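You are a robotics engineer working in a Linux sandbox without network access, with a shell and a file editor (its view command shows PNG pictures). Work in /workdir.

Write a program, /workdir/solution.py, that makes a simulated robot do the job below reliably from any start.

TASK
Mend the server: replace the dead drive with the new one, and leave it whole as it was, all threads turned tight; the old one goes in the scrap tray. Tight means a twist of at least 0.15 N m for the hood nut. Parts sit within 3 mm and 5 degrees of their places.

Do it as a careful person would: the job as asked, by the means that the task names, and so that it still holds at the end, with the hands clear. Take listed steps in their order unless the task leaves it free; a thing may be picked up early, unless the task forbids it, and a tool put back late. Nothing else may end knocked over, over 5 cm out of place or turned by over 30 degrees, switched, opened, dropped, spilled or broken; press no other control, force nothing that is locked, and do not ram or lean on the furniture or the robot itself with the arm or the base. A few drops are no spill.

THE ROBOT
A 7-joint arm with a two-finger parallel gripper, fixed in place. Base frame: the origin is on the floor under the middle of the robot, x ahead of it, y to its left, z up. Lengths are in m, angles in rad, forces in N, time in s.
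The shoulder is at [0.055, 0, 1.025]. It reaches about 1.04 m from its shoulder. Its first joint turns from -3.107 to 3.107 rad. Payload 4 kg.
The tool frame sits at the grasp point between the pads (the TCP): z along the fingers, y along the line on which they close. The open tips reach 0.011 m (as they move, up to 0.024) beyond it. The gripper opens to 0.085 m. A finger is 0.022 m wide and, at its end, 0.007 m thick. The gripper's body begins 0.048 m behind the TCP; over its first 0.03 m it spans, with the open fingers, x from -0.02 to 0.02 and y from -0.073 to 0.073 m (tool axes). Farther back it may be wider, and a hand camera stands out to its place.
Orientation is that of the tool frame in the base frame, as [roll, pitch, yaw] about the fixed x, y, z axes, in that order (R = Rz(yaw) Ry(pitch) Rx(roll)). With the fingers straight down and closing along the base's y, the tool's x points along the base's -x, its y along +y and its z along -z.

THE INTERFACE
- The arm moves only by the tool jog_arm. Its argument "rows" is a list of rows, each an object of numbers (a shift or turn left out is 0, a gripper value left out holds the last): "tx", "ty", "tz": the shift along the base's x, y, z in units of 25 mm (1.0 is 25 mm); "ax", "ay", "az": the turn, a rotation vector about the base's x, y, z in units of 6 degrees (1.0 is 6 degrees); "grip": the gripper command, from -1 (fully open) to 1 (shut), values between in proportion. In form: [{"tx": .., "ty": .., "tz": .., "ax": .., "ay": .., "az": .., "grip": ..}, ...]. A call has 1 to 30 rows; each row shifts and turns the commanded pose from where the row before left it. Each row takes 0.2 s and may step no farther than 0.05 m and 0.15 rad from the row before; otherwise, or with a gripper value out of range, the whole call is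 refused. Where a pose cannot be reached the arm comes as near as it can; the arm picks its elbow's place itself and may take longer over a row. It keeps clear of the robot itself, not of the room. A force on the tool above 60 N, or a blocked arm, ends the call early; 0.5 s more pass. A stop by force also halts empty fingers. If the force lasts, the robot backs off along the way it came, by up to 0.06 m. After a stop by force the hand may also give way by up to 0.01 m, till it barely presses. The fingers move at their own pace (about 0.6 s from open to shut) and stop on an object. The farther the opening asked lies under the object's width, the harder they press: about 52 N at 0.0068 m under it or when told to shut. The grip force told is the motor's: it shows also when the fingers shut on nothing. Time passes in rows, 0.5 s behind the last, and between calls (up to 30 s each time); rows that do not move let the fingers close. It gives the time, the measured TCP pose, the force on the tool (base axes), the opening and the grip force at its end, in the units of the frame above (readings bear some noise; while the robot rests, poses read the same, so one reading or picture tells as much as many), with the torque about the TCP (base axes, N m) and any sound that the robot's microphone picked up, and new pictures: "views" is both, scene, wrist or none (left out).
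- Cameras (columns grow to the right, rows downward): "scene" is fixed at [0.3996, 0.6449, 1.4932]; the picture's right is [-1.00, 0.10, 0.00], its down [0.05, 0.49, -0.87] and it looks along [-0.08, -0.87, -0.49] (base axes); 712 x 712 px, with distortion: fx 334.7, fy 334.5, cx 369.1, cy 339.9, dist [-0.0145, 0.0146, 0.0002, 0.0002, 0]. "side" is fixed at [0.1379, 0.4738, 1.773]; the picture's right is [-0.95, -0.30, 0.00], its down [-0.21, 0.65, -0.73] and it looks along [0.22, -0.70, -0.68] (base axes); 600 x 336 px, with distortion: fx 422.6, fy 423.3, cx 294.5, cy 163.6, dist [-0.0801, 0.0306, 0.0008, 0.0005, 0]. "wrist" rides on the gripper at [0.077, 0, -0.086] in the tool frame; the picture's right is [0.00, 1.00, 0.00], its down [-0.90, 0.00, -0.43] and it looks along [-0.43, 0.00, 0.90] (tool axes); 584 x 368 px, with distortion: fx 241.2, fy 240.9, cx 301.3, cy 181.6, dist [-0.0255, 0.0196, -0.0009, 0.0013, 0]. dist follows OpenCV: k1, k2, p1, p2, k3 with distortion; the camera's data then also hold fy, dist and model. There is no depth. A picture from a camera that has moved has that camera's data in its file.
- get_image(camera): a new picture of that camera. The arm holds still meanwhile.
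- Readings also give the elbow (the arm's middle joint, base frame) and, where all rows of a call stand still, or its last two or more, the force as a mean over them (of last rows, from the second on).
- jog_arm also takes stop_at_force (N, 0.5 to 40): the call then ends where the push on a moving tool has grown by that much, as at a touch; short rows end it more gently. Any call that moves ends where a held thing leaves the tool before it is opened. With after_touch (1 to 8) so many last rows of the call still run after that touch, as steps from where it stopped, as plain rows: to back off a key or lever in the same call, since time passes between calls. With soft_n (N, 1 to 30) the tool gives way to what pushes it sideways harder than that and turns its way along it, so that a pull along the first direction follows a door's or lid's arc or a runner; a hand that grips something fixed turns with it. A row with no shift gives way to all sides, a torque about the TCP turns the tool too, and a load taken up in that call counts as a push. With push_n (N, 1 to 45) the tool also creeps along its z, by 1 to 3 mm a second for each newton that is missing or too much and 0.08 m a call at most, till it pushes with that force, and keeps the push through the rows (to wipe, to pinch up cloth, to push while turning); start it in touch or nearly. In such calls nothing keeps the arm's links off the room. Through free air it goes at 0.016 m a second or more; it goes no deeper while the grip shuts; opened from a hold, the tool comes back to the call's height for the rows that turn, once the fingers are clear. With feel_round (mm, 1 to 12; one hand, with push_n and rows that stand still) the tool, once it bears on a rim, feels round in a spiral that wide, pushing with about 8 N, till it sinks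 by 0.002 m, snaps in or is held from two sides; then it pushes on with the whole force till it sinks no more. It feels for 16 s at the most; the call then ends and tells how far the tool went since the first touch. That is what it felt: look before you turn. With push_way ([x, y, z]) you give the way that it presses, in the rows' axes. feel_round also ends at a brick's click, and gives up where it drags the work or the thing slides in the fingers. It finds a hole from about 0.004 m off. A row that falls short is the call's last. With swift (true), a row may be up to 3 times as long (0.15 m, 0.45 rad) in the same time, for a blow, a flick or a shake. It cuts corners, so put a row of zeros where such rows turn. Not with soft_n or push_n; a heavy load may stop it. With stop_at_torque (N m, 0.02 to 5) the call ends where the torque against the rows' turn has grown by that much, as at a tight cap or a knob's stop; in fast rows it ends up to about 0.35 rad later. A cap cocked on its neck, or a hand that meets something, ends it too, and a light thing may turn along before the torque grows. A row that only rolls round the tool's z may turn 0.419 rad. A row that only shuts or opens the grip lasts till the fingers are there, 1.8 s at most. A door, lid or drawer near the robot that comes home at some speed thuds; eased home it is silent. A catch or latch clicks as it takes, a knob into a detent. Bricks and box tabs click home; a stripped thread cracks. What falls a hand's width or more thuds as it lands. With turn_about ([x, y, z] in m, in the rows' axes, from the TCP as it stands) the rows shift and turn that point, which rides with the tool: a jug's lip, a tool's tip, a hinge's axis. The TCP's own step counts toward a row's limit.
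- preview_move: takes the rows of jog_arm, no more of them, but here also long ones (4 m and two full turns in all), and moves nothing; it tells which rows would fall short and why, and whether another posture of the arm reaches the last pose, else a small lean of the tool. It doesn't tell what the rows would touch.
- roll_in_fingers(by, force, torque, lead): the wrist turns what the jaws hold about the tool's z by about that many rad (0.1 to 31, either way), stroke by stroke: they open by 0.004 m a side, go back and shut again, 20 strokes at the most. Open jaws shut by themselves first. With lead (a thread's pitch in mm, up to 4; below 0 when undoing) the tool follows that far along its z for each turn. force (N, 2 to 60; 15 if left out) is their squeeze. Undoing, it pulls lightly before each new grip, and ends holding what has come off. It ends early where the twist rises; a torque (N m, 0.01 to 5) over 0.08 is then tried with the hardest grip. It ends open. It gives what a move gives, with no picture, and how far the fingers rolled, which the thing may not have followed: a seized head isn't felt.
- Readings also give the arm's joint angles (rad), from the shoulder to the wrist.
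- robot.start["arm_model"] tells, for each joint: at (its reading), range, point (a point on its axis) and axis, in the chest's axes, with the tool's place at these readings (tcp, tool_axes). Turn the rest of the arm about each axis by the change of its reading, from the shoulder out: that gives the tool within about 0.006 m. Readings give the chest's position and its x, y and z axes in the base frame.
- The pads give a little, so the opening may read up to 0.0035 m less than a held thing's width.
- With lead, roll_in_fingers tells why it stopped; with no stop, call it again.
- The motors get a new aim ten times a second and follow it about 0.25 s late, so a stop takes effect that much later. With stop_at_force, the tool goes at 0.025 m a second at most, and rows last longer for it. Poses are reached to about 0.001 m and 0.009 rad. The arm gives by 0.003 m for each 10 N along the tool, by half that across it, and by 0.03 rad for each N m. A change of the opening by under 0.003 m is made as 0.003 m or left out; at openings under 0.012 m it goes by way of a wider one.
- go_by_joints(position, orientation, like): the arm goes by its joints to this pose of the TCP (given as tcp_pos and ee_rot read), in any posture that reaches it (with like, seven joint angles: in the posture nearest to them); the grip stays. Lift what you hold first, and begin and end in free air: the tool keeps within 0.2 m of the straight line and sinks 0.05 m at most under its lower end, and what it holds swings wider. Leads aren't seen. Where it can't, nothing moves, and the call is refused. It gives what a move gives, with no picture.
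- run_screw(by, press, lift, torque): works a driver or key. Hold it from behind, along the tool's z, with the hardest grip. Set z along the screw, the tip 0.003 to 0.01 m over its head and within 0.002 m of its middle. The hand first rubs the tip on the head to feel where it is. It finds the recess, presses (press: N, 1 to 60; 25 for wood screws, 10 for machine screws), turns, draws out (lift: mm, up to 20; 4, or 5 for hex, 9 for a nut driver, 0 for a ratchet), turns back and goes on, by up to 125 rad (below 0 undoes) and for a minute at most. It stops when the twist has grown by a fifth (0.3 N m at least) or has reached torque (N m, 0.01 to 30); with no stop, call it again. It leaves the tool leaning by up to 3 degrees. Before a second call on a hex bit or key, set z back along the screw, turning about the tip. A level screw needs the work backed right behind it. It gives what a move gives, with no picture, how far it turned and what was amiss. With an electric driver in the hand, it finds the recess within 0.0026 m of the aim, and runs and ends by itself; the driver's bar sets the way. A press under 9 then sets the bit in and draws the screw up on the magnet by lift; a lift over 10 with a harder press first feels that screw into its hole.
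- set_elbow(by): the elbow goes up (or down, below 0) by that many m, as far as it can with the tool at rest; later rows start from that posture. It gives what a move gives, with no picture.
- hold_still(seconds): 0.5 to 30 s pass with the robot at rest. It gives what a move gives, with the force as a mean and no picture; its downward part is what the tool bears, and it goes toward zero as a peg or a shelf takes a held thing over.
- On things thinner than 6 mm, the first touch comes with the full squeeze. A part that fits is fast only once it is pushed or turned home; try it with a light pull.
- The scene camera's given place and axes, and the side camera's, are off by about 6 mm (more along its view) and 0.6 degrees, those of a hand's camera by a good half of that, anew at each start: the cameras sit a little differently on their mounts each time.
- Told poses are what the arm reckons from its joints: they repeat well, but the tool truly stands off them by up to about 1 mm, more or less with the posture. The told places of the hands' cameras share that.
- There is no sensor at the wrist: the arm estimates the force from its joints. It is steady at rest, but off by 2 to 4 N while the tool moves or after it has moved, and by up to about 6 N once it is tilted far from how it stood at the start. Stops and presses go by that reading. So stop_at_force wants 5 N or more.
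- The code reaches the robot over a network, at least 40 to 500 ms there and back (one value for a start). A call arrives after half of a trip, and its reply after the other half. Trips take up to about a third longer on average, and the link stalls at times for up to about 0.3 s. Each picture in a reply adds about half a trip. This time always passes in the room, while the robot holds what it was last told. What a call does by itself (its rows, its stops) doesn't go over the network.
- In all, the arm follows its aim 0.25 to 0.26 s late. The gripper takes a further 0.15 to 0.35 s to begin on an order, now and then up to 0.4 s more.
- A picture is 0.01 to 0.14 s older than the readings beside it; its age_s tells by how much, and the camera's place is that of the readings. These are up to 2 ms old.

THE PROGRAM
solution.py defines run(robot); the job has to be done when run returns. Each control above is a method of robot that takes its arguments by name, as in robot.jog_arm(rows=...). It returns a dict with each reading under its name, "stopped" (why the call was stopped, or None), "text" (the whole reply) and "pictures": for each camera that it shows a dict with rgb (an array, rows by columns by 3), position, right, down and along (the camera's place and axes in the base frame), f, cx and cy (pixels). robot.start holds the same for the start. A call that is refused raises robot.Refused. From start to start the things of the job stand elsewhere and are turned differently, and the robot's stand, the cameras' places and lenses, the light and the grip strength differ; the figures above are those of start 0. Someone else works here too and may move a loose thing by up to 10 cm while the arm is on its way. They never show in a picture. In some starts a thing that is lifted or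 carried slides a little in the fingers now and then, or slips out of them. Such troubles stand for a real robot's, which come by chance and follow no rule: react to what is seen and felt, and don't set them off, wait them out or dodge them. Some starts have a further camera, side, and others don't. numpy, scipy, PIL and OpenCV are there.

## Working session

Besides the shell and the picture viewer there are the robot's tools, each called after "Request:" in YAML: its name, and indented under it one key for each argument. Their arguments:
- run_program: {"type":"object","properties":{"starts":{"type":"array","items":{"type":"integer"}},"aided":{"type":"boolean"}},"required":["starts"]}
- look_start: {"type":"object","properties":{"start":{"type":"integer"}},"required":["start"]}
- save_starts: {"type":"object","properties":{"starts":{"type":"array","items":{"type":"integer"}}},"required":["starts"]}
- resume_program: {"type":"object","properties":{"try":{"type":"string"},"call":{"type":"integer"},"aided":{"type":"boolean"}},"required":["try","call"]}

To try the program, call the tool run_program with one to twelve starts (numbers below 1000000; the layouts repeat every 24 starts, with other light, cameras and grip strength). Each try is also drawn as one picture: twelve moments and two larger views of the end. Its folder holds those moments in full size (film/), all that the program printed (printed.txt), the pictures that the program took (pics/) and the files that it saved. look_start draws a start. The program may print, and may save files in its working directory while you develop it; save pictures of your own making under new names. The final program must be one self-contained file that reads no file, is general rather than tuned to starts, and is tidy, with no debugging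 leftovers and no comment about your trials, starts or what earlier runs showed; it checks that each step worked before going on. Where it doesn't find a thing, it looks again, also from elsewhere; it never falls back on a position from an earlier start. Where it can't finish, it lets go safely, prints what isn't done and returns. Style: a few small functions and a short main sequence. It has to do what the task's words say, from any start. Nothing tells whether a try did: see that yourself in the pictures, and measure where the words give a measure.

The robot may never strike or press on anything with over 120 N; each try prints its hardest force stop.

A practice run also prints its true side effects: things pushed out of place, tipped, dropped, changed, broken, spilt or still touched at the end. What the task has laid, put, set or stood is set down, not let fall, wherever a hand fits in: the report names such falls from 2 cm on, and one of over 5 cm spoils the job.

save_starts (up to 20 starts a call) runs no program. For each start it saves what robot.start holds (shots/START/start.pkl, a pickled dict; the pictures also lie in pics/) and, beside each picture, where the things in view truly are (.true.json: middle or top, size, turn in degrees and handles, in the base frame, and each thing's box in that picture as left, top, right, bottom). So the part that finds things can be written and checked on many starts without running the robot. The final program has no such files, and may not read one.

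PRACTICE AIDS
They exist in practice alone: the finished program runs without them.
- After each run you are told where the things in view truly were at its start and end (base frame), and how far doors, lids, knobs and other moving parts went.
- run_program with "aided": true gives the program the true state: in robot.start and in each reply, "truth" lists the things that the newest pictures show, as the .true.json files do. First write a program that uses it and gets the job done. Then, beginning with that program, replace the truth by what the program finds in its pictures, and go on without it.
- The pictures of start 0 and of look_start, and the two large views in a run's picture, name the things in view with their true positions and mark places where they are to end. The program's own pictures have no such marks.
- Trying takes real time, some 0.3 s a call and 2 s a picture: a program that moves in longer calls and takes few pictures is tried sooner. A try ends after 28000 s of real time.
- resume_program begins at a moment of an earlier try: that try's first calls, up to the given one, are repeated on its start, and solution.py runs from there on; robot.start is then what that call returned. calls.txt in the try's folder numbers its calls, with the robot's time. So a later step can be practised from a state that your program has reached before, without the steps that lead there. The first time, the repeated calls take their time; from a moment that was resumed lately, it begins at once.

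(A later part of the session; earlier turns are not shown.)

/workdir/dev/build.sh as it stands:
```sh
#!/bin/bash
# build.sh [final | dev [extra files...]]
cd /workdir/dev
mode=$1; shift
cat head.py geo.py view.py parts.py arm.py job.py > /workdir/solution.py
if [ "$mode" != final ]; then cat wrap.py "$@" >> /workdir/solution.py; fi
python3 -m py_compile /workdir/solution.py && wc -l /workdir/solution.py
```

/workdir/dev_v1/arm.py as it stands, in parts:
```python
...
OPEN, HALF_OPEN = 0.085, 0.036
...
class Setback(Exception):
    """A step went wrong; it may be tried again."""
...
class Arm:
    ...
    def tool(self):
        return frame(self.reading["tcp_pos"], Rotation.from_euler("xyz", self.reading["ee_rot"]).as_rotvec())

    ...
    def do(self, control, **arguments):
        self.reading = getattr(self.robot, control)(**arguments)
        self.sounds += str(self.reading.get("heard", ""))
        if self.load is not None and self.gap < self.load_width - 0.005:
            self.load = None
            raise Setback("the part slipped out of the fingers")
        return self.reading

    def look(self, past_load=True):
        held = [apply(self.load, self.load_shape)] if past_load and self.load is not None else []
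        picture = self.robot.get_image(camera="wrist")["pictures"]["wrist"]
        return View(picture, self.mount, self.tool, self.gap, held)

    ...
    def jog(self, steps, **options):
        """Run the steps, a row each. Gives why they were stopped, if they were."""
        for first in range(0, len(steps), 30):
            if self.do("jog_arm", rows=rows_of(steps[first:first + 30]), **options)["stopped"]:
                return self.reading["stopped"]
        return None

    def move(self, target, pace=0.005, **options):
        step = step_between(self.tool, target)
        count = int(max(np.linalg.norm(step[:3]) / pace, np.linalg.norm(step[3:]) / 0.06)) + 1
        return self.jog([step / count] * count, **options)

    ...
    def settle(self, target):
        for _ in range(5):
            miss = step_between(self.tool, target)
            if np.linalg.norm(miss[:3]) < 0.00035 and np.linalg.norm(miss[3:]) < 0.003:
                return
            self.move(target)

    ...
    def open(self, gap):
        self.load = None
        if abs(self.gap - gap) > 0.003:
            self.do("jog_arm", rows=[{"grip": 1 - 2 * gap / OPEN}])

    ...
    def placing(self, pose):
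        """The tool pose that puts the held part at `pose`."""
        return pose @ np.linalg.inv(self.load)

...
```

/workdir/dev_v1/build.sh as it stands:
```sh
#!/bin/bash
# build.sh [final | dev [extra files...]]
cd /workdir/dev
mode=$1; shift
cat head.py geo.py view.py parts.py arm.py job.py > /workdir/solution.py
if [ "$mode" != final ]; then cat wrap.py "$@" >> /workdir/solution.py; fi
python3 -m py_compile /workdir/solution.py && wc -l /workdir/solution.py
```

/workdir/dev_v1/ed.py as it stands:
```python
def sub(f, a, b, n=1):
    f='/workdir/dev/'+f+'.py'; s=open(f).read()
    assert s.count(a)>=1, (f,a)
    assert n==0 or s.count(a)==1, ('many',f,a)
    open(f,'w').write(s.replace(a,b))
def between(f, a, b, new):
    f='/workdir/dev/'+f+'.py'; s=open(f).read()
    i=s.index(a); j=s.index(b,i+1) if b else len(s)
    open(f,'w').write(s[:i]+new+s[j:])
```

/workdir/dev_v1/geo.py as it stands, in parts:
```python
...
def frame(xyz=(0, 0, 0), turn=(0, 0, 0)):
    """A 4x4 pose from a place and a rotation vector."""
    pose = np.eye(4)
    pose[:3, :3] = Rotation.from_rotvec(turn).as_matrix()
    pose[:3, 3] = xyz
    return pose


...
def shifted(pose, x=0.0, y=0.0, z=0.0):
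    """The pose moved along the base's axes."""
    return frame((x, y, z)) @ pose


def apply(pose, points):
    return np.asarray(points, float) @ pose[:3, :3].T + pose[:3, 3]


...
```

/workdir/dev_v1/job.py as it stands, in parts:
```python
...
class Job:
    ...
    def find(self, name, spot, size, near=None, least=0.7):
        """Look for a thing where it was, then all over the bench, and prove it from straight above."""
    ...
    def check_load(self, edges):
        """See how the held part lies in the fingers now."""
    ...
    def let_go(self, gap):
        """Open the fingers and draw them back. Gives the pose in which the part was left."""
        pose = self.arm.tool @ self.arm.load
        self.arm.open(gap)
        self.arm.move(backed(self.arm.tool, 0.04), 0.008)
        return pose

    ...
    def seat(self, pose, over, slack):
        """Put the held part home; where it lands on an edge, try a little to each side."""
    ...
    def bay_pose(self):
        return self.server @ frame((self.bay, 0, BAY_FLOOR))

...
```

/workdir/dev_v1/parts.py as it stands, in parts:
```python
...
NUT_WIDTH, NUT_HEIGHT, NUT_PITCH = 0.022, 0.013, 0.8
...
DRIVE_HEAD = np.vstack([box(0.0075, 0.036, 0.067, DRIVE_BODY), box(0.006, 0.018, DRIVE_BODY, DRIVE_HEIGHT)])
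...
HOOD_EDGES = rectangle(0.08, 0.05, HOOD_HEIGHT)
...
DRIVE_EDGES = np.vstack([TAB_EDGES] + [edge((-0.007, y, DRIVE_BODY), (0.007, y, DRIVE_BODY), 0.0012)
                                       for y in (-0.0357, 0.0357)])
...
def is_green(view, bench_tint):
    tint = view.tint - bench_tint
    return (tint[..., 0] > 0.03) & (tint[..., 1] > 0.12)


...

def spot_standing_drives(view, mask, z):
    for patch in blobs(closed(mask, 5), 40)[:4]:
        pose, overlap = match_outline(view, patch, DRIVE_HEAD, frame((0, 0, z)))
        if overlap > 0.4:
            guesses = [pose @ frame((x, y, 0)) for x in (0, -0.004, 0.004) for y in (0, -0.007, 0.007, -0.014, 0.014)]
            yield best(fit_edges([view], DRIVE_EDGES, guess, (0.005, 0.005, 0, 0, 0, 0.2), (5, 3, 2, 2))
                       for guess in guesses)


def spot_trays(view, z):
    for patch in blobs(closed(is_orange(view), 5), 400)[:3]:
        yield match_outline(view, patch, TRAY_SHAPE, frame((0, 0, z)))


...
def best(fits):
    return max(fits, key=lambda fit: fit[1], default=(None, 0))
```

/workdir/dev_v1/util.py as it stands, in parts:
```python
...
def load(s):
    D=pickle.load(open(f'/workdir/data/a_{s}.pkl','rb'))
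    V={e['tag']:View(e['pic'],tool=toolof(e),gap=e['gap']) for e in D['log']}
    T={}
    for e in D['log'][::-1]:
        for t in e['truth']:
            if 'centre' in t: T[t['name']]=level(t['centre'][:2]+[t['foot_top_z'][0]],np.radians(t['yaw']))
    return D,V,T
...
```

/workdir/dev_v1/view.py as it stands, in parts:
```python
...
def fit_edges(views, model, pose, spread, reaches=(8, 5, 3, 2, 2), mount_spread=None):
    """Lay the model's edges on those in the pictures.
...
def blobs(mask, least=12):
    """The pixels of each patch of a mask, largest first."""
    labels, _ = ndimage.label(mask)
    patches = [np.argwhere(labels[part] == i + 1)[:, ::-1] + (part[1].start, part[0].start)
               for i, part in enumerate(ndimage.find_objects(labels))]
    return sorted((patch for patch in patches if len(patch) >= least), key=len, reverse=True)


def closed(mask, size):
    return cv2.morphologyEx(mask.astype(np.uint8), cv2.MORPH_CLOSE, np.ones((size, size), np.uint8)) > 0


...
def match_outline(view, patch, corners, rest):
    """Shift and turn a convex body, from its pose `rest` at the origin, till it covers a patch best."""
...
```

```bash
cd /workdir && cat dev/job.py
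```

```text
# ---------------------------------------------------------------- the bench

HEADROOM = 0.16  # above the bench, over all that is worked on
FLAT = (0.004, 0.004, 0, 0, 0, 0.05)
IN_FINGERS = (0.004, 0.001, 0.004, 0.01, 0.08, 0.01)


class BenchMap:
    """Where the bench top is bare."""

    CELL = 0.005

    def __init__(self, views, z, tint):
        x, y = np.mgrid[-1:1:self.CELL, -1:1:self.CELL]
        self.points, self.tint = np.dstack([x, y, np.full(x.shape, z)]), tint
        self.bare = np.any([np.logical_and(*self.seen(view)) for view in views], axis=0)

    def seen(self, view):
        pixels = view.project(self.points)
        return view.sees(pixels), view.sample(is_bench(view, self.tint).astype(np.uint8), pixels) > 0

    def under(self, pose, half_x, half_y):
        return (np.abs(apply(np.linalg.inv(pose), self.points)[..., :2]) < (half_x, half_y)).all(axis=2)

    def check(self, view, pose):
        """Strike out what a new picture shows to be taken round a pose."""
        visible, bare = self.seen(view)
        self.bare &= bare | ~visible | ~self.under(pose, 0.05, 0.05)

    def room(self, places):
        """How far each place lies from the nearest thing or edge; below zero within one."""
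        bare = ndimage.median_filter(self.bare, 3)
        distance = ndimage.distance_transform_edt(bare) - ndimage.distance_transform_edt(~bare)
        cells = (np.moveaxis(np.asarray(places)[..., :2], -1, 0) + 1) / self.CELL
        return ndimage.map_coordinates(distance, cells, order=1, mode="nearest") * self.CELL

    def spots(self, pose, outline, margin):
        """Poses on the bench, turned like `pose`, whose outline has room; the nearest first."""
        places = self.points[self.bare][::3]
        room = self.room(places[:, None] + outline @ pose[:3, :3].T).min(axis=1)
        cost = np.linalg.norm(places[:, :2] - pose[:2, 3], axis=1) + 10 * np.maximum(margin - room, 0)
        return (level(places[i], yaw_of(pose)) for i in np.argsort(cost) if room[i] > margin / 2)


def outline(half_x, half_y):
    return np.array([(x, y, 0) for x in np.linspace(-half_x, half_x, 9) for y in np.linspace(-half_y, half_y, 7)])


def turned_like(pose, other):
    """The pose of a part that looks alike both ways round, taken the way nearer to `other`."""
    return pose if np.cos(yaw_of(pose) - yaw_of(other)) > 0 else pose @ frame(turn=(0, 0, np.pi))


class Job:
    """The robot at the bench, with what it knows of the things there."""

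    def __init__(self, robot):
        self.arm = Arm(robot)
        self.bench = 0.75
        self.tint = self.map = self.server = self.home = self.hood = self.bay = None
        self.drive = self.tray = None
        self.nuts = []

    # ---- looking

    def go(self, target):
        self.arm.travel(target, self.bench + HEADROOM + self.arm.depth())

    def look_from(self, tool):
        if self.arm.load is None:
            self.arm.open(OPEN)
        self.go(self.arm.leaned(tool))
        return self.arm.look()

    def overviews(self, bearings=None):
        """Pictures from high over the bench, at those of the bearings that the arm can get to."""
        for bearing in self.arm.bearing(self.server) + np.array([0, 0.55, -0.55]) if bearings is None else bearings:
            for radius, height in ((0.48, 0.43), (0.58, 0.32)):
                try:
                    view = self.look_from(self.arm.unpolar((bearing, radius, self.bench + height, 0, -0.35, 0)))
                except OutOfReach:
                    continue
                yield view
                break

    def above(self, pose):
        """The tool pose that has the camera straight over a thing."""
        place = (*pose[:2, 3], self.bench + 0.3 + self.arm.depth())
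        return hand(place, self.arm.bearing(pose), 0.35) @ frame(-self.arm.eye)

    def find(self, name, spot, size, near=None, least=0.7):
        """Look for a thing where it was, then all over the bench, and prove it from straight above."""
        def seen(view):
            fits = [fit for fit in spot(view) if self.amid_bench(view, fit[0], size) and apart(fit[0], self.server) < 0.7]
            return sorted(fits, key=lambda fit: -fit[1])

        first = [] if near is None else [self.look_from(self.above(near))]
        for view in chain(first, self.overviews()):
            for rough, share in seen(view)[:3]:
                if share > least and view in first and apart(rough, near) < 0.03:
                    return rough
                if share > 0.5 * least:
                    pose, share = best(seen(self.look_from(self.above(rough))))
                    if share > least:
                        return pose
        raise Setback(f"the {name} is not to be seen")

    def amid_bench(self, view, pose, radius):
        """Whether the bench shows round a thing, as it doesn't round the pictures on the leaflet."""
        pixels = view.project(circle(radius, self.bench)[:, :3] + (*pose[:2, 3], 0))
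        visible = view.sees(pixels)
        return view.sample(is_bench(view, self.tint).astype(np.float32), pixels)[visible].sum() > 0.3 * visible.sum()

    def find_server(self, z_spread=0.0):
        hood = self.find("server", lambda view: spot_hoods(view, self.bench + CASE_HEIGHT, z_spread), 0.13, self.server)
        self.server = turned_like(level((*hood[:2, 3], self.bench), yaw_of(hood)), self.server)

    def find_case(self):
        case = self.find("open case", lambda view: spot_cases(view, self.bench), 0.13, self.server, 0.6)
        self.server = turned_like(case, self.server)

    def find_tray(self):
        self.tray = self.find("scrap tray", lambda view: spot_trays(view, self.bench), 0.13, self.tray, 0.85)

    def map_bench(self):
        self.map = BenchMap(list(self.overviews()), self.bench, self.tint)
        self.map.bare &= ~self.map.under(self.server, 0.08, 0.05)

    def line_up(self, pose, edges, grip, back):
        """Bring the hand to `back` short of its grip on a part, by what the camera shows. Gives the part's pose."""
        self.go(backed(pose @ grip, back))
        for _ in range(3):
            seen, share = fit_edges([self.arm.look()], edges, pose, FLAT)
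            if share < 0.45:
                raise Setback("a part is no longer where it was seen")
            change, pose = apart(seen, pose), seen
            self.arm.settle(backed(pose @ grip, back))
            if change < 0.0015:
                break
        return pose

    def check_load(self, edges):
        """See how the held part lies in the fingers now."""
        view = self.arm.look(past_load=False)
        pose = view.tool @ self.arm.load
        in_tool = np.hstack([apply(self.arm.load, edges[:, :3]), edges[:, 3:] @ self.arm.load[:3, :3].T])
        moved, share = best(fit_edges([view], in_tool, view.tool @ frame((0, 0, z), (0, tilt, 0)), IN_FINGERS)
                            for z in (0, 0.005) for tilt in (0, -0.08, 0.08))
        if share > 0.5:
            self.arm.load = np.linalg.inv(view.tool) @ moved @ self.arm.load
        return share > 0.5

    # ---- handling

    def handier(self, pose, grips):
        return min(grips, key=lambda grip: self.arm.spin(pose @ grip))

    def roomiest(self, pose, grips):
        """The grip that keeps fingers, knuckles and camera farthest from other things."""
        hand_points = [(0.09, 0, -0.08), (0, -0.05, -0.04), (0, 0.05, -0.04), (0, -0.03, 0), (0, 0.03, 0)]
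        grips = [grip for grip in grips if self.arm.spin(pose @ grip) < 2.2]
        room = np.minimum(self.map.room([apply(pose @ grip, hand_points) for grip in grips]), 0.04).sum(axis=1)
        return grips[np.argmax(room - [0.003 * self.arm.spin(pose @ grip) for grip in grips])]

    def take(self, pose, edges, grip, back, shape, width):
        """Line up over a part, go down round it and grasp it. Gives the pose that it had."""
        pose = self.line_up(pose, edges, grip, back)
        self.arm.glide(pose @ grip, 0.003, 8)
        self.arm.settle(pose @ grip)
        self.arm.grasp(pose, shape, width)
        return pose

    def lift(self, by, force=15):
        self.arm.glide(shifted(self.arm.tool, z=by), 0.003, force)

    def let_go(self, gap):
        """Open the fingers and draw them back. Gives the pose in which the part was left."""
        pose = self.arm.tool @ self.arm.load
        self.arm.open(gap)
        self.arm.move(backed(self.arm.tool, 0.04), 0.008)
        return pose

    def lower(self, pose, over=0.012):
        """Lower the held part from `over` a pose till it bears on something. Gives how high it stopped."""
        self.arm.settle(self.arm.placing(shifted(pose, z=over)))
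        for _ in range(2):
            met = self.arm.touch(over + 0.008)
            over = (self.arm.tool @ self.arm.load)[2, 3] - pose[2, 3]
            if not met:
                raise Setback("nothing was felt under the part")
            if over < 0.002:
                break
        return over

    def seat(self, pose, over, slack):
        """Put the held part home; where it lands on an edge, try a little to each side."""
        offsets = [(0, 0)] + [(r * np.cos(a), r * np.sin(a)) for r in (0.0012, 0.0024) for a in np.arange(6) * np.pi / 3]
        for x, y in offsets:
            high = self.lower(pose @ frame((x, y, 0)), over)
            if high < slack:
                return
            over = high + 0.004
            self.arm.move(shifted(self.arm.tool, z=0.004))
        raise Setback("the part doesn't go home")

    def park(self, near, half_size, margin, gap):
        """Set the held part down on bare bench, close to the pose `near`. Gives where it stands."""
        for _ in range(4):
            spot = self.free_spot(near, half_size, margin)
            self.go(self.arm.placing(shifted(spot, z=HEADROOM)))
            self.map.check(self.arm.look(), spot)
            if self.map.room(apply(spot, outline(*half_size))).min() > margin / 2:
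                break
        self.go(self.arm.placing(shifted(spot, z=0.015)))
        if self.lower(spot) > 0.008:
            raise Setback("the place for the part is taken")
        pose = self.let_go(gap)
        self.map.bare &= ~self.map.under(pose, *half_size)
        return level((*pose[:2, 3], self.bench), yaw_of(pose))

    def free_spot(self, near, half_size, margin):
        for spot in self.map.spots(near, outline(*half_size), margin):
            if 0.3 < self.arm.polar(spot @ DOWN)[1] < 0.64:
                return spot
        raise Setback("there is no room on the bench")

    # ---- getting to know the place

    def bearings(self):
        """Where to look first: toward the orange tray in the fixed cameras' pictures, then round the hand."""
        start = self.arm.bearing(self.arm.tool)
        for name, picture in self.arm.robot.start["pictures"].items():
            view = View(picture)
            for patch in blobs(is_orange(view), 100)[:2] if name != "wrist" else []:
                place = frame(view.on_plane([patch.mean(axis=0)], self.bench)[0])
                if apart(place, frame(self.arm.shoulder)) < 1 and abs(self.arm.bearing(place) - start) < 1.8:
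                    yield self.arm.bearing(place)
        yield from np.clip(start + np.array([0, -0.6, 0.6, -1.2, 1.2]), -2.8, 2.8)

    def spot_server(self, view):
        """A hood at any height that stands out from a coloured ground, as its likeness on the leaflet doesn't."""
        fits = [fit for z in np.arange(0.62, 0.95, 0.025) for fit in spot_hoods(view, z, 0.03) if fit[1] > 0.7]
        return best((hood, share) for hood, share in fits if np.linalg.norm(
            tint_round(view, hood, (0.12, 0.15, 0.2)) - tint_round(view, shifted(hood, z=HOOD_HEIGHT), (0.035,))) > 0.08)

    def survey(self):
        for glimpse in self.overviews(self.bearings()):
            hood, _ = self.spot_server(glimpse)
            for view in [] if hood is None else self.overviews([self.arm.bearing(hood)]):
                hood, _ = self.spot_server(view)
                if hood is not None:
                    facing = level((0, 0, 0), self.arm.bearing(hood) - np.pi / 2)
                    self.server = turned_like(shifted(hood, z=-CASE_HEIGHT), facing)
                    self.bench, self.tint = self.server[2, 3], tint_round(view, self.server, (0.15, 0.2, 0.25, 0.3))
                    return
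        raise Setback("the server is not to be seen")

    def feel_bench(self):
        """Take the bench's height with the finger tips."""
        self.map_bench()
        spot = self.free_spot(self.server, (0.04, 0.04), 0.04)
        grip = self.roomiest(spot, [hand((0, 0, 0.05), heading) for heading in np.arange(12) * np.pi / 6])
        self.arm.open(HALF_OPEN)
        self.go(spot @ grip)
        heights = []
        while len(heights) < 2 or abs(heights[-1] - heights[-2]) > 0.001:
            if len(heights) > 5 or not self.arm.touch(0.06, pace=0.001 if heights else 0.003):
                raise Setback("the bench was not felt")
            heights.append(self.arm.tool[2, 3] - tip_reach(self.arm.gap))
            self.arm.move(shifted(self.arm.tool, z=0.008))
        self.bench = self.server[2, 3] = heights[-1]

    def calibrate(self):
        """Find how the hand's camera truly sits, from pictures of the hood all round."""
        self.find_server(z_spread=0.01)
        stands = [(0, 0, 0.13, 0), (-0.01, 0, 0.06, 0), (-0.05, -0.02, 0.06, 1), (0, -0.02, 0.13, 1),
                  (0.05, -0.02, 0.06, 1), (0.01, 0, 0.06, 2), (0, 0, 0.13, 2)]
        views = [self.look_from(self.server @ hand((x, y, HOOD_TOP + z), quarter * np.pi / 2))
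                 for x, y, z, quarter in stands]
        server, share = fit_edges(views, SERVER_EDGES, self.server, (0.01, 0.01, 0, 0, 0, 0.05),
                                  (16, 12, 8, 5, 3, 2, 2, 2), (0.004, 0.004, 0.004, 0.008, 0.008, 0.008))
        if share < 0.75:
            raise Setback("the pictures of the hood don't agree")
        self.server, self.arm.mount = server, views[0].mount

    # ---- the server as a whole

    def within_reach(self, server):
        places = [(x, 0, HOOD_TOP + 0.06) for x in STUDS] + [(x, 0, HEADROOM + 0.095) for x in BAYS]
        return all(self.arm.reaches(server @ hand(place)) for place in places)

    def carry_server(self, target):
        """Take the shut server by the ends of its handle, just off the bench, to another place.

        The hand leans far, since the arm can't lift that weight with its wrist stretched out over it.
        """
        self.arm.open(0.062)
        grip = hand((0, -0.01, HOOD_TOP + 0.0245), np.pi / 2, 0.9)
        self.server = self.take(self.server, SERVER_EDGES, grip, 0.035, SERVER_SHAPE, 0.044)
        self.arm.move(shifted(self.arm.tool, z=0.015), 0.002)
        self.arm.glide(shifted(self.arm.tool, *(target[:2, 3] - self.server[:2, 3])), 0.002, 25)
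        self.arm.move(shifted(self.arm.tool, z=-0.018), 0.001)
        self.let_go(0.062)
        self.server = target

    def bring_server_near(self):
        self.find_server()
        if self.within_reach(self.server):
            return
        self.home = self.server if self.home is None else self.home
        self.map_bench()
        self.map.bare |= self.map.under(self.server, 0.087, 0.057)
        spots = self.map.spots(self.server, outline(0.08, 0.05), 0.012)
        target = next((spot for spot in spots if self.within_reach(spot @ frame((0, 0.012, 0)))), None)
        if target is None:
            raise Setback("there is no room for the server within reach")
        self.carry_server(target)
        self.find_server()
        if not self.within_reach(self.server):
            raise Setback("the server is still out of reach")

    def put_server_back(self):
        self.find_server()
        if self.home is not None and apart(self.server, self.home) > 0.01:
            self.carry_server(self.home)
            self.find_server()
            if apart(self.server, self.home) > 0.01:
                raise Setback("the server isn't back in its place")

    # ---- the nuts

    def over_stud(self, stud):
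        """Line the half open fingers up over a stud. Gives the grip of a nut that is home there."""
        self.arm.open(HALF_OPEN)
        grip = hand((stud, 0, HOOD_TOP + 0.0255), np.pi / 2)
        self.server = self.line_up(self.server, SERVER_EDGES, grip, 0.035)
        return self.server @ grip

    def nut_height(self, stud):
        """How high a nut stands over the hood on this stud; None if there is none."""
        view, seat = self.arm.look(), self.server @ frame((stud, 0, HOOD_TOP))
        nut, share = best(fit_edges([view], nut_edges(eye_in(view, seat)), shifted(seat, z=z),
                                    (0.0002, 0.0002, 0.003, 0, 0, 0), (4, 3, 2)) for z in (0, 0.003, 0.006))
        return nut[2, 3] - seat[2, 3] if share > 0.4 else None

    def upright(self, grip):
        """The grip's place, with the fingers straight down and spun as they are now."""
        return hand(grip[:3, 3], yaw_of(self.arm.tool))

    def take_nut_off(self, stud):
        self.find_server()
        self.map_bench()
        grip = self.over_stud(stud)
        if self.nut_height(stud) is None:
            return
        self.arm.glide(grip, 0.003, 8)
        for _ in range(7):
            self.arm.settle(self.upright(grip))
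            reply = self.arm.do("roll_in_fingers", by=-12.0, lead=-NUT_PITCH, force=25)
            grip[2, 3] = self.arm.tool[2, 3]
            if "come off" in (reply["stopped"] or ""):
                break
        else:
            raise Setback("the nut doesn't come off")
        self.arm.grasp(self.arm.tool @ np.linalg.inv(hand((0, 0, 0.0255))), NUT_SHAPE, NUT_WIDTH)
        self.lift(0.02, 8)
        near = self.server @ frame((stud, -0.15, 0))
        self.nuts.append(self.park(level(near[:3, 3], self.arm.bearing(near) + np.pi / 2), (0.012, 0.012), 0.055, HALF_OPEN))

    def fetch_nut(self):
        nut = self.find("loose nut", lambda view: spot_nuts(view, self.bench), 0.022, self.nuts.pop() if self.nuts else None)
        self.map_bench()
        grip = self.roomiest(nut, [hand((0, 0, 0.0255), heading) for heading in np.arange(12) * np.pi / 6])
        self.arm.open(HALF_OPEN)
        self.take(nut, nut_edges(apply(backed(grip, 0.03), self.arm.eye)), grip, 0.03, NUT_SHAPE, NUT_WIDTH)
        self.arm.load = frame(self.arm.load[:3, 3] * (1, 0, 1)) @ DOWN
        self.lift(0.02)

    def put_nut_on(self, stud):
        self.find_server()
        grip = self.over_stud(stud)
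        if self.nut_height(stud) is None:
            self.fetch_nut()
            self.server = self.line_up(self.server, SERVER_EDGES, hand((stud, 0, HOOD_TOP + 0.0255), np.pi / 2), 0.035)
            self.check_load(nut_edges(apply(np.linalg.inv(self.arm.load), self.arm.eye)))
            self.seat(self.server @ level((stud, 0, HOOD_TOP + 0.005), np.pi / 2), 0.012, 0.0025)
            self.arm.load = None
        else:
            self.arm.glide(grip, 0.003, 8)
        grip = self.server @ hand((stud, 0, HOOD_TOP + 0.0255))
        for _ in range(7):
            reply = self.arm.do("roll_in_fingers", by=12.0, lead=NUT_PITCH, force=15, torque=0.25)
            self.arm.settle(self.upright(grip))
            if "torque asked" in (reply["stopped"] or ""):
                break
        else:
            raise Setback("the nut doesn't get tight")
        self.arm.open(HALF_OPEN)
        self.arm.move(backed(self.arm.tool, 0.035))
        self.over_stud(stud)
        height = self.nut_height(stud)
        if height is None or height > 0.003:
            raise Setback("the nut isn't down on the hood")

    # ---- the hood

    def take_hood(self, hood):
        grip = self.handier(hood, [hand((0, 0, HOOD_HEIGHT + 0.0255), heading) for heading in (0, np.pi)])
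        self.arm.open(0.04)
        return self.take(hood, HOOD_EDGES, grip, 0.035, HOOD_SHAPE, 0.014)

    def take_hood_off(self):
        self.find_server()
        self.map_bench()
        self.hood = self.take_hood(shifted(self.server, z=CASE_HEIGHT))
        self.lift(STUD_TOP - CASE_HEIGHT + 0.01, 12)
        self.hood = self.park(self.server, (0.08, 0.05), 0.04, 0.04)

    def put_hood_on(self):
        self.find_case()
        grip = hand((0, 0, HOOD_TOP + 0.0255), 0)
        self.server = self.line_up(self.server, CASE_EDGES, self.handier(self.server, [grip, level((0, 0, 0), np.pi) @ grip]), 0.04)
        self.hood = turned_like(self.find("hood", lambda view: spot_hoods(view, self.bench), 0.12, self.hood), self.hood)
        self.take_hood(self.hood)
        self.lift(0.02)
        seat = shifted(self.server, z=CASE_HEIGHT)
        self.go(self.arm.placing(shifted(self.server, z=HEADROOM)))
        self.check_load(HOOD_EDGES)
        self.seat(seat, STUD_TOP - CASE_HEIGHT + 0.005, 0.002)
        self.let_go(0.04)
        self.find_server()

    # ---- the drives

    def bay_shares(self, view, mask):
        """For each bay, how much of a drive's shoulders there the mask covers."""
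        shoulders = np.array([(x, y, BAY_FLOOR + DRIVE_BODY) for x in (-0.003, 0, 0.003) for y in (-0.031, -0.027, 0.027, 0.031)])
        return [view.sample(mask.astype(np.float32), view.project(apply(self.server, shoulders + (x, 0, 0)))).mean() for x in BAYS]

    def bay_pose(self):
        return self.server @ frame((self.bay, 0, BAY_FLOOR))

    def bay_grip(self):
        return self.handier(self.server, [hand((self.bay, 0, BAY_FLOOR + 0.093), heading) for heading in (0, np.pi)])

    def scrap_dead_drive(self):
        self.find_tray()
        self.find_case()
        view = self.look_from(self.above(self.server))
        red = self.bay_shares(view, is_red(view))
        if max(red) < 0.3:
            raise Setback("no dead drive is to be seen")
        self.bay = BAYS[np.argmax(red)]
        self.server = self.take(self.server, CASE_EDGES, self.bay_grip(), 0.06, DRIVE_SHAPE, DRIVE_WIDTH)
        self.arm.load = self.arm.load @ frame((self.bay, 0, BAY_FLOOR))
        self.arm.move(shifted(self.arm.tool, z=0.02), 0.001)
        self.arm.settle(self.arm.placing(shifted(self.bay_pose(), z=0.03)))
        self.lift(HEADROOM - BAY_FLOOR - 0.03)
        self.find_tray()
        self.lay_in(self.tray)

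    def lay_in(self, tray):
        """Lay the held drive flat: set its foot down at a slant, then let it swing down between the pads."""
        arm = self.arm
        quarter = min(range(4), key=lambda each: abs(wrap(yaw_of(tray) + each * np.pi / 2 - arm.bearing(tray))))
        foot = tray @ level((0, 0, TRAY_FLOOR + 0.0075), quarter * np.pi / 2) @ frame((0.055, 0, 0))

        def tool(slant, lean):
            return foot @ hand((-0.093 * np.sin(slant), 0, 0.093 * np.cos(slant)), 0, lean)

        self.go(shifted(tool(0.9, 0.9), z=0.015))
        if not arm.touch(0.025):
            raise Setback("the tray's floor was not felt")
        for slant in np.linspace(1.0, 1.4, 5):
            if arm.move(tool(slant, 0.9 - 0.7 * (slant - 0.9)), 0.002, stop_at_force=20):
                break
        self.let_go(OPEN)

    def take_new_drive(self):
        def standing(view):
            return spot_standing_drives(view, is_green(view, self.tint), self.bench + HOLDER_FLOOR)

        self.drive = turned_like(self.find("new drive", standing, 0.09, self.drive), self.server)
        grips = [hand((0, 0, 0.093), quarter * np.pi / 2, lean) for lean in np.arange(0, 0.8, 0.15)
                 for quarter in ((0, 2, 1, 3) if lean else (0, 2))]
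        grips.sort(key=lambda grip: round(tilt_of(grip @ DOWN), 2) + 0.01 * self.arm.spin(self.drive @ grip))
        for grip in grips:
            tool = self.drive @ grip
            if self.arm.spin(tool) < 2.4 and self.arm.reaches(backed(tool, 0.06)) and self.arm.reaches(shifted(tool, z=0.04)):
                width = DRIVE_WIDTH if abs(grip[1, 1]) > 0.5 else DRIVE_THICKNESS
                self.arm.open(min(OPEN, width + 0.03))
                self.take(self.drive, DRIVE_EDGES, grip, 0.06, DRIVE_SHAPE, width)
                self.lift(0.035)
                return tilt_of(grip @ DOWN) < 0.05
        raise Setback("the new drive is out of reach")

    def fit_new_drive(self):
        self.map_bench()
        while not self.take_new_drive():
            self.drive = self.park(self.drive, (0.008, 0.036), 0.05, min(OPEN, self.arm.load_width + 0.03))
        self.find_case()
        over = HEADROOM - BAY_FLOOR
        self.go(self.arm.placing(shifted(self.bay_pose(), z=over)))
        self.check_load(face_edges(apply(np.linalg.inv(self.arm.load), self.arm.eye)))
        self.seat(self.bay_pose(), over, 0.006)
        self.let_go(OPEN)

    def press_drive_home(self):
        """Press on the drive's tab with the shut finger tips till its plug snaps."""
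        self.find_case()
        grip = self.bay_grip() @ frame((0, 0, 0.093 - DRIVE_HEIGHT - tip_reach(0)))
        self.server = self.line_up(self.server, CASE_EDGES, grip, 0.02)
        self.arm.open(0)
        if not self.arm.touch(0.028):
            raise Setback("the new drive was not felt in its bay")
        for force in (20, 15, 10):
            if "snap" not in self.arm.sounds:
                self.arm.touch(0.012, force, 0.001)
        self.arm.move(self.server @ backed(grip, 0.03))
        if "snap" not in self.arm.sounds:
            raise Setback("the new drive didn't snap in")


def run(robot):
    job = Job(robot)
    steps = [("find the server", job.survey),
             ("feel the bench", job.feel_bench),
             ("check the hand's camera", job.calibrate),
             ("bring the server within reach", job.bring_server_near),
             ("take the first nut off", lambda: job.take_nut_off(STUDS[0])),
             ("take the second nut off", lambda: job.take_nut_off(STUDS[1])),
             ("take the hood off", job.take_hood_off),
             ("put the dead drive in the scrap tray", job.scrap_dead_drive),
             ("fit the new drive", job.fit_new_drive),
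             ("press the new drive home", job.press_drive_home),
             ("put the hood on", job.put_hood_on),
             ("screw the first nut tight", lambda: job.put_nut_on(STUDS[0])),
             ("screw the second nut tight", lambda: job.put_nut_on(STUDS[1])),
             ("put the server back in its place", job.put_server_back)]
    for name, step in steps:
        try:
            step()
        except Setback as setback:
            print(f"Could not {name}: {setback}.")
            return
    print("The server is mended.")
```

```bash
cd /workdir && cat dev/wrap.py dev/util.py dev/ed.py dev/l.sh dev/slides.py dev/p.py; ls runs | tail -30
```

```text
# ======== development wrapper (not part of the final program)
import pickle, traceback, os, time as _time
_LOG = None
_STATE = dict(depth=0, n=0, truth={}, quiet=0)


def _fmt(x):
    if isinstance(x, np.ndarray) and x.shape == (4, 4):
        return f"<{x[0,3]:.4f},{x[1,3]:.4f},{x[2,3]:.4f} y{np.degrees(yaw_of(x)):.1f} t{min(tilt_of(x), np.pi - tilt_of(x)):.3f}>"
    if isinstance(x, np.ndarray):
        return str(np.round(x, 4).tolist()) if x.size < 8 else f"[{x.shape}]"
    if isinstance(x, (float, np.floating)):
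        return f"{x:.4f}"
    if isinstance(x, (tuple, list)):
        return "(" + ",".join(map(_fmt, x[:6])) + ")"
    if isinstance(x, (str, int, bool, np.bool_)) or x is None:
        return str(x)
    return "_"


def _say(*a):
    if _LOG:
        print("  " * _STATE["depth"] + " ".join(map(str, a)), file=_LOG, flush=True)


class _Proxy:
    def __init__(self, robot, replay=None, upto=0):
        self._robot, self.record = robot, []
        self.replay, self.upto, self.dir = None, upto, replay
        self.Refused = robot.Refused if robot else RuntimeError
        if replay:
            self.replay = pickle.load(open(f"{replay}/rec.pkl", "rb"))
            self.start = self._unpack(self.replay[0][2])
        else:
            self.start = robot.start
        self.record.append(("start", {}, self._pack(self.start)))
        self._truth(self.start)

    def _pack(self, r):
        r = dict(r)
        r["pictures"] = {k: {**p, "rgb": cv2.imencode(".png", p["rgb"], [cv2.IMWRITE_PNG_COMPRESSION, 1])[1]} for k, p in (r.get("pictures") or {}).items()}
        return r

    def _unpack(self, r):
        r = dict(r)
        r["pictures"] = {k: {**p, "rgb": cv2.imdecode(p["rgb"], 1)} for k, p in r["pictures"].items()}
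        return r

    def _truth(self, r):
        out = []
        nuts = 0
        for t in r.get("truth") or []:
            if "centre" in t:
                key = t["name"]
                if "server drive" in key:
                    continue
                if "nut" in key:
                    nuts += 1; key += str(nuts)
                v = (tuple(t["centre"]), t["yaw"], t["tilt"])
                if _STATE["truth"].get(key) != v:
                    _STATE["truth"][key] = v
                    out.append(f"{key} {list(t['centre'])} y{t['yaw']} t{t['tilt']}")
        if out:
            _say("   TRUTH", "; ".join(out))

    def __getattr__(self, name):
        def call(**k):
            n = len(self.record)
            if self.replay and n <= self.upto:
                if n >= len(self.replay) or self.replay[n][0] != name:
                    raise SystemError(f"replay differs at {n}: {name}")
                r = self._unpack(self.replay[n][2])
            else:
                if self._robot is None:
                    raise SystemExit("end of replay")
                r = getattr(self._robot, name)(**k)
            self.record.append((name, k, self._pack(r)))
            _STATE["n"] = n
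            opts = " ".join(f"{a}={b}" for a, b in k.items() if a != "rows")
            if "rows" in k:
                rows = k["rows"]
                opts = (f"grip={rows[0]['grip']:.2f} " if "grip" in rows[0] else f"x{len(rows)} ") + opts
            if "tcp_pos" in r:
                skip = ("chest", "elbow", "joint", "mean force", "stops so", "t:", "tcp_pos", "ee_rot", "ft_force", "wrist_torque", "finger_gap", "grip_force")
                rest = " | ".join(l for l in r["text"].split("\n") if l.strip() and not l.startswith(skip))
                _say(f"#{n} t{r['t']:.0f} {name} {opts} p{list(r['tcp_pos'])} F{list(r['ft_force'])} M{list(r['wrist_torque'])} gap {r['finger_gap']} gf {r['grip_force']} q7 {r['joint angles'][6]}", rest[:330])
            else:
                if name != "preview_move" or "every row" not in r["text"]:
                    _say(f"#{n} {name} {opts}", r["text"][:200] if name == "preview_move" else "")
            self._truth(r)
            return r
        return call


def _trace(owner, name):
    f = getattr(owner, name)

    def g(self, *a, **k):
        _say(">", name, *map(_fmt, a))
        _STATE["depth"] += 1
        try:
            r = f(self, *a, **k)
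        except Setback as e:
            _say("!", name, e)
            raise
        finally:
            _STATE["depth"] -= 1
        if r is not None and _fmt(r) != "_":
            _say("<", name, _fmt(r))
        return r
    setattr(owner, name, g)


_SKIP = {"go", "look_from", "overview", "overviews", "above", "handier", "upright", "within_reach", "bay_pose", "bay_grip", "bearings", "amid_bench"}
for _c in [c for c in list(globals().values()) if isinstance(c, type) and c.__name__ in ("Job", "Lookout", "Handler")]:
    for _n, _f in list(vars(_c).items()):
        if callable(_f) and not _n.startswith("_") and _n not in _SKIP and not isinstance(_f, staticmethod):
            _trace(_c, _n)

_fit, _best = fit_edges, best


def fit_edges(*a, **k):
    r = _fit(*a, **k)
    import sys
    if sys._getframe(1).f_code.co_name in ("line_up", "calibrate", "refit"):
        _say("   fit", _fmt(r), _fmt(np.concatenate([a[0][0].mount[:3, 3], turn_of(a[0][0].mount)])) if len(a[0]) > 1 else "")
    return r


def best(fits):
    r = _best(fits)
    import sys
    if not sys._getframe(1).f_code.co_name.startswith("spot_"):
        _say("   best", _fmt(r))
    return r


_run = run


def run(robot):
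    global _LOG
    _LOG = open(globals().get("LOGFILE", "log.txt"), "w")
    proxy = _Proxy(robot, *globals().get("REPLAY", ()))
    try:
        globals().get("MAIN", _run)(proxy)
    except Exception:
        traceback.print_exc(file=_LOG)
        print(traceback.format_exc()[-600:])
    finally:
        if robot is not None:
            pickle.dump(proxy.record, open("rec.pkl", "wb"))
        _LOG.flush()
import pickle,sys
exec(open('/workdir/dev/geo.py').read()); exec(open('/workdir/dev/view.py').read())
def toolof(e):
    T=np.eye(4); T[:3,:3]=Rotation.from_euler('xyz',e['ee_rot']).as_matrix(); T[:3,3]=e['tcp_pos']; return T
def load(s):
    D=pickle.load(open(f'/workdir/data/a_{s}.pkl','rb'))
    V={e['tag']:View(e['pic'],tool=toolof(e),gap=e['gap']) for e in D['log']}
    T={}
    for e in D['log'][::-1]:
        for t in e['truth']:
            if 'centre' in t: T[t['name']]=level(t['centre'][:2]+[t['foot_top_z'][0]],np.radians(t['yaw']))
    return D,V,T
def draw(v,model=None,pose=None,sc=2,mask=True,crop=None):
    im=cv2.resize(v.rgb[:,:,::-1].astype(np.uint8),None,fx=sc,fy=sc,interpolation=cv2.INTER_CUBIC)
    if mask:
        c,_=cv2.findContours(cv2.resize(1-v.clear,None,fx=sc,fy=sc,interpolation=cv2.INTER_NEAREST),0,1); cv2.drawContours(im,c,-1,(0,255,255),1)
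    if model is not None:
        P=v.project(apply(pose,model[:,:3]))
        for p in (P+0.5)*sc-0.5: cv2.circle(im,tuple(np.round(p*16).astype(int)),14,(255,0,255),-1,cv2.LINE_AA,4)
    if crop: im=im[crop[1]*sc:crop[3]*sc,crop[0]*sc:crop[2]*sc]
    return im
def grid(T,cols,out='/workdir/pics/a.jpg'):
    h=max(t.shape[0] for t in T); w=max(t.shape[1] for t in T)
    T=[np.pad(t,((0,h-t.shape[0]),(0,w-t.shape[1]),(0,0))) for t in T]
    while len(T)%cols: T.append(T[0]*0)
    cv2.imwrite(out,np.vstack([np.hstack(T[i:i+cols]) for i in range(0,len(T),cols)]),[1,92])
np.set_printoptions(suppress=True,linewidth=170)
import json,glob
def camtool():
    e=pickle.load(open('/workdir/data/a_4.pkl','rb'))['log']
    M=[np.linalg.inv(toolof(x))@View(x['pic']).told for x in e]
    return np.mean(M,0)
CT=camtool()
def fromfile(f,gap=0.085,mount=np.eye(4)):
    j=json.load(open(f.replace('.png','.json'))); j['rgb']=cv2.imread(f)[:,:,::-1]
    v=View(j); return View(j,mount,v.told@np.linalg.inv(CT),gap)
def rect(v,pose,xs,ys,res=0.00025,axes=(0,1),w=0.0):
    X,Y=np.meshgrid(np.arange(xs[0],xs[1],res),np.arange(ys[1],ys[0],-res))
    P=np.full(X.shape+(3,),w); P[...,axes[0]]=X; P[...,axes[1]]=Y
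    im=v.sample(v.rgb,v.project(apply(pose,P)),cv2.INTER_CUBIC)
    im=np.clip(255*(np.clip(im,0,255)/255)**0.7,0,255)[:,:,::-1].astype(np.uint8).copy()
    for x in np.arange(np.ceil(xs[0]*100),xs[1]*100):
        u=int(round((x/100-xs[0])/res)); im[::4,min(u,im.shape[1]-1)]=(0,255,255); cv2.putText(im,str(int(x*10)),(u+1,10),0,0.35,(0,255,255))
    for y in np.arange(np.ceil(ys[0]*100),ys[1]*100):
        u=int(round((ys[1]-y/100)/res)); im[min(u,im.shape[0]-1),::4]=(0,255,255); cv2.putText(im,str(int(y*10)),(0,u-1),0,0.35,(0,255,255))
    return im
exec(open('/workdir/dev/parts.py').read())
import re
_R={}
def rec(run):
    if run not in _R: _R[run]=pickle.load(open(f"/workdir/runs/{run.replace('_','_start')}/rec.pkl",'rb'))
    return _R[run]
def mount_of(run):
    m=[l for l in open(f"/workdir/runs/{run.replace('_','_start')}/log.txt") if ' fit (' in l and l.rstrip().endswith(']')]
    if not m: return np.eye(4)
    v=eval(m[-1][m[-1].rindex('['):]); return frame(v[:3],v[3:])
def recview(run,n,held=(),mount=None):
    R=rec(run); p=dict(R[n][2]['pictures']['wrist']); p['rgb']=cv2.imdecode(p['rgb'],1)
    e=next(x[2] for x in R[n::-1] if 'tcp_pos' in x[2])
    return View(p,mount_of(run) if mount is None else mount,toolof(e),e['finger_gap'],held)
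def truth(run,n,name):
    return [t for t in rec(run)[n][2]['truth'] if t['name']==name and 'centre' in t]
def sub(f, a, b, n=1):
    f='/workdir/dev/'+f+'.py'; s=open(f).read()
    assert s.count(a)>=1, (f,a)
    assert n==0 or s.count(a)==1, ('many',f,a)
    open(f,'w').write(s.replace(a,b))
def between(f, a, b, new):
    f='/workdir/dev/'+f+'.py'; s=open(f).read()
    i=s.index(a); j=s.index(b,i+1) if b else len(s)
    open(f,'w').write(s[:i]+new+s[j:])
#!/bin/bash
# l.sh run_start from_pattern [lines] [cols]
f=/workdir/runs/${1/_/_start}/log.txt
awk -v p="$2" 'index($0,p){on=1} on' $f | sed -E 's/^ +//; s/ M\[[^]]*\]//; s/ q7 [-0-9.]+//; s/stop_at_force/saf/; s/the commanded pose is now the measured one//; s/, /,/g' | head -${3:-40} | cut -c1-${4:-200}
# list slides and slips in aided runs
import sys,pickle,glob,numpy as np
from scipy.spatial.transform import Rotation
for d in sorted(glob.glob(f'/workdir/runs/{sys.argv[1]}_start*')):
    R=pickle.load(open(d+'/rec.pkl','rb')); ref=None; out=[]
    for n,(name,k,r) in enumerate(R):
        if 'tcp_pos' not in r: continue
        if 'left the tool' in (r['stopped'] or ''): out.append(f"#{n} SLIP {ref and ref[0]} z={r['tcp_pos'][2]} dt={r['t']-ref[4] if ref else 0:.0f} {r.get('heard','')}"); ref=None; continue
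        if r['grip_force']<10 or r['finger_gap']<0.008 or name=='roll_in_fingers': ref=None; continue
        M=Rotation.from_euler('xyz',r['ee_rot']).as_matrix()
        C=[t for t in r.get('truth',[]) if 'centre' in t and t['name'] in ('hood nut','server hood','dead drive','new drive')]
        want={'hood nut':0.022,'server hood':0.014,'dead drive':0.072,'new drive':0.072}
        C=[t for t in C if abs(want[t['name']]-r['finger_gap'])<0.003 or (r['finger_gap']<0.018 and 'drive' in t['name'])]
        if not C: continue
        t=min(C,key=lambda t:np.linalg.norm(np.array(t['centre'])-r['tcp_pos']))
        rel=M.T@(np.array(t['centre'])-r['tcp_pos'])
        if np.linalg.norm(rel)>0.08: continue
        dt=t['tilt']-np.degrees(np.arccos(-M[2,2]))
        if ref is None or ref[0]!=t['name']: ref=[t['name'],rel,dt,n,r['t']]; continue
        if np.linalg.norm(rel-ref[1])>0.0024 or abs(dt-ref[2])>2.5:
            if not (t['name']=='dead drive' and t['tilt']>54): out.append(f"#{n} slide {t['name']} {np.round((rel-ref[1])*1000).astype(int).tolist()} tilt {dt-ref[2]:.0f} z={r['tcp_pos'][2]} dt={r['t']-ref[4]:.0f}")
            ref[1],ref[2]=rel,dt
    print(d.split('/')[-1], ' ; '.join(out[:8]))
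import sys,cv2,numpy as np,pickle,glob
# p.py cols scale run:call[:cam][@crop] | file
cols,sc=int(sys.argv[1]),float(sys.argv[2]); T=[]; R={}
for f in sys.argv[3:]:
    crop=None; lab=f
    if '@' in f: f,c=f.split('@'); crop=list(map(int,c.split(',')))
    if ':' in f:
        a=f.split(':'); run=a[0] if '/' in a[0] else 'runs/'+a[0].replace('_','_start')
        if run not in R: R[run]=pickle.load(open(run+'/rec.pkl','rb'))
        im=cv2.imdecode(R[run][int(a[1])][2]['pictures'][a[2] if len(a)>2 else 'wrist']['rgb'],1)[:,:,::-1].copy()
    else: im=cv2.imread(f)
    if crop: im=im[crop[1]:crop[3],crop[0]:crop[2]]
    im=cv2.resize(im,None,fx=sc,fy=sc,interpolation=cv2.INTER_CUBIC if sc>=1 else cv2.INTER_AREA)
    cv2.putText(im,lab.split('@')[0][-28:],(4,14),0,0.45,(0,255,255),1); T.append(im)
h=max(t.shape[0] for t in T); w=max(t.shape[1] for t in T)
T=[np.pad(t,((0,h-t.shape[0]),(0,w-t.shape[1]),(0,0))) for t in T]
while len(T)%cols: T.append(T[0]*0)
cv2.imwrite('/workdir/pics/a.jpg',np.vstack([np.hstack(T[i:i+cols]) for i in range(0,len(T),cols)]),[1,90])
010_start17
010_start19
010_start21
010_start4
010_start6
010_start8
011_start0
011_start14
011_start17
011_start7
012_start14
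013_start0
013_start14
013_start17
013_start21
013_start7
013_start9
014_start7
015_start7
016_start7
017_start0
017_start12
017_start14
017_start17
017_start21
017_start3
017_start7
017_start9
018_start9
019_start9
```

```bash
cd /workdir && cat > /tmp/fix1.py <<'EOF'
exec(open('/workdir/dev/ed.py').read())
sub('parts','(tint[..., 0] > 0.03) & (tint[..., 1] > 0.12)','(tint[..., 0] > 0.05) & (tint[..., 1] > 0.075)')
between('parts','def spot_standing_drives','def spot_trays','''def spot_standing_drives(view, mask, z):
    for patch in blobs(closed(mask, 5), 40)[:4]:
        pose, overlap = match_outline(view, patch, DRIVE_HEAD, frame((0, 0, z)))
        if overlap > 0.4:
            guesses = [pose @ frame((x, y, 0)) for x in (0, -0.004, 0.004) for y in (0, -0.007, 0.007, -0.014, 0.014)]
            yield best(fit_edges([view], DRIVE_EDGES, guess, (0.005, 0.005, 0.003, 0, 0, 0.2), (5, 3, 2, 2))
                       for guess in guesses)


''')
sub('arm','''        if self.load is not None and self.gap < self.load_width - 0.005:
''','''        if self.load is not None and (self.gap < self.load_width - 0.005 or "left the tool" in self.reading["text"]):
''')
between('job','    def check_load','    # ---- handling','''    def check_load(self, edges, least, tilts=(0,)):
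        """See how the held part lies in the fingers now: it may have slid along them, or swung between them."""
        view = self.arm.look(past_load=False)
        in_tool = np.hstack([apply(self.arm.load, edges[:, :3]), edges[:, 3:] @ self.arm.load[:3, :3].T])
        spread = (0.003, 0.001, 0.003, 0.01, 0.04, 0.01) if len(tilts) > 1 else (0.0003, 0, 0.003, 0, 0, 0)
        moved, share = best(fit_edges([view], in_tool, view.tool @ frame((0, 0, z), (0, tilt, 0)), spread, (5, 3, 2, 2))
                            for z in (0, -0.003, 0.003, 0.006, 0.009) for tilt in tilts)
        if share > least:
            self.arm.load = np.linalg.inv(view.tool) @ moved @ self.arm.load
        return share > least

''')
sub('job','IN_FINGERS = (0.004, 0.001, 0.004, 0.01, 0.08, 0.01)','SWINGS = np.linspace(-0.16, 0.16, 9)')
sub('job','self.arm.eye)))\n            self.seat(self.server @ level','self.arm.eye)), 0.5)\n            self.seat(self.server @ level')
sub('job','self.check_load(HOOD_EDGES)','self.check_load(HOOD_EDGES, 0.6, SWINGS)')
sub('job','self.arm.eye)))\n        self.seat(self.bay_pose()','self.arm.eye)), 0.85, SWINGS)\n        self.seat(self.bay_pose()')
sub('job','''        for _ in range(7):
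            reply = self.arm.do("roll_in_fingers", by=12.0, lead=NUT_PITCH, force=15, torque=0.25)
''','''        for torque in [0.25] * 6 + [0.18] * 2:
            reply = self.arm.do("roll_in_fingers", by=12.0, lead=NUT_PITCH, force=15, torque=torque)
            if "on nothing" in (reply["stopped"] or ""):
                raise Setback("the nut has left the stud")
''')
between('job','        for force in (20, 15, 10):','\n\ndef run','''        self.arm.sounds, pushes = "", 0
        while "snap" not in self.arm.sounds and pushes < 14 and self.arm.reading["ft_force"][2] < 50:
            self.arm.jog([np.array([0, 0, -0.003, 0, 0, 0])])
            pushes += 1
        self.arm.jog([np.array([0, 0, 0.003, 0, 0, 0])] * (pushes + 10))
        if "snap" not in self.arm.sounds:
            raise Setback("the new drive didn't snap in")
''')
sub('job','''        self.arm.move(shifted(self.arm.tool, z=0.02), 0.001)
        self.arm.settle(self.arm.placing(shifted(self.bay_pose(), z=0.03)))
''','''        self.unplug()
''')
sub('job','''    def lay_in(self, tray):''','''    def unplug(self):
        """Pull the held drive off its plug. With its elbow lower the arm pulls harder."""
        start = self.arm.tool
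        for _ in range(3):
            self.arm.move(shifted(start, z=0.03), 0.001)
            if self.arm.tool[2, 3] > start[2, 3] + 0.015:
                return self.arm.settle(shifted(start, z=0.03))
            self.arm.jog([np.array([0, 0, -0.003, 0, 0, 0])] * 10)
            self.arm.do("set_elbow", by=-0.08)
        self.let_go(OPEN)
        raise Setback("the dead drive doesn't come off its plug")

    def lay_in(self, tray):''')
sub('job','self.find("new drive", standing, 0.09, self.drive)','self.find("new drive", standing, 0.09, self.drive, 0.8)')
EOF
python3 /tmp/fix1.py && dev/build.sh dev && grep -n "snap\|pop" runs/017_start9/log.txt | cut -c1-260
```

```text
1297 /workdir/solution.py
366:  #257 t787 jog_arm x21  p[0.262, -0.5365, 0.8662] F[0.9, 1.1, -4.6] M[-0.02, 0.01, -0.12] gap 0.0718 gf 42.7 q7 1.175 heard: pop
526:  #356 t983 jog_arm x13 stop_at_force=20 p[0.2614, -0.537, 0.8904] F[-1.0, 4.3, 17.8] M[0.18, 0.15, -0.05] gap 0.0 gf 32.6 q7 1.147 heard: snap
```

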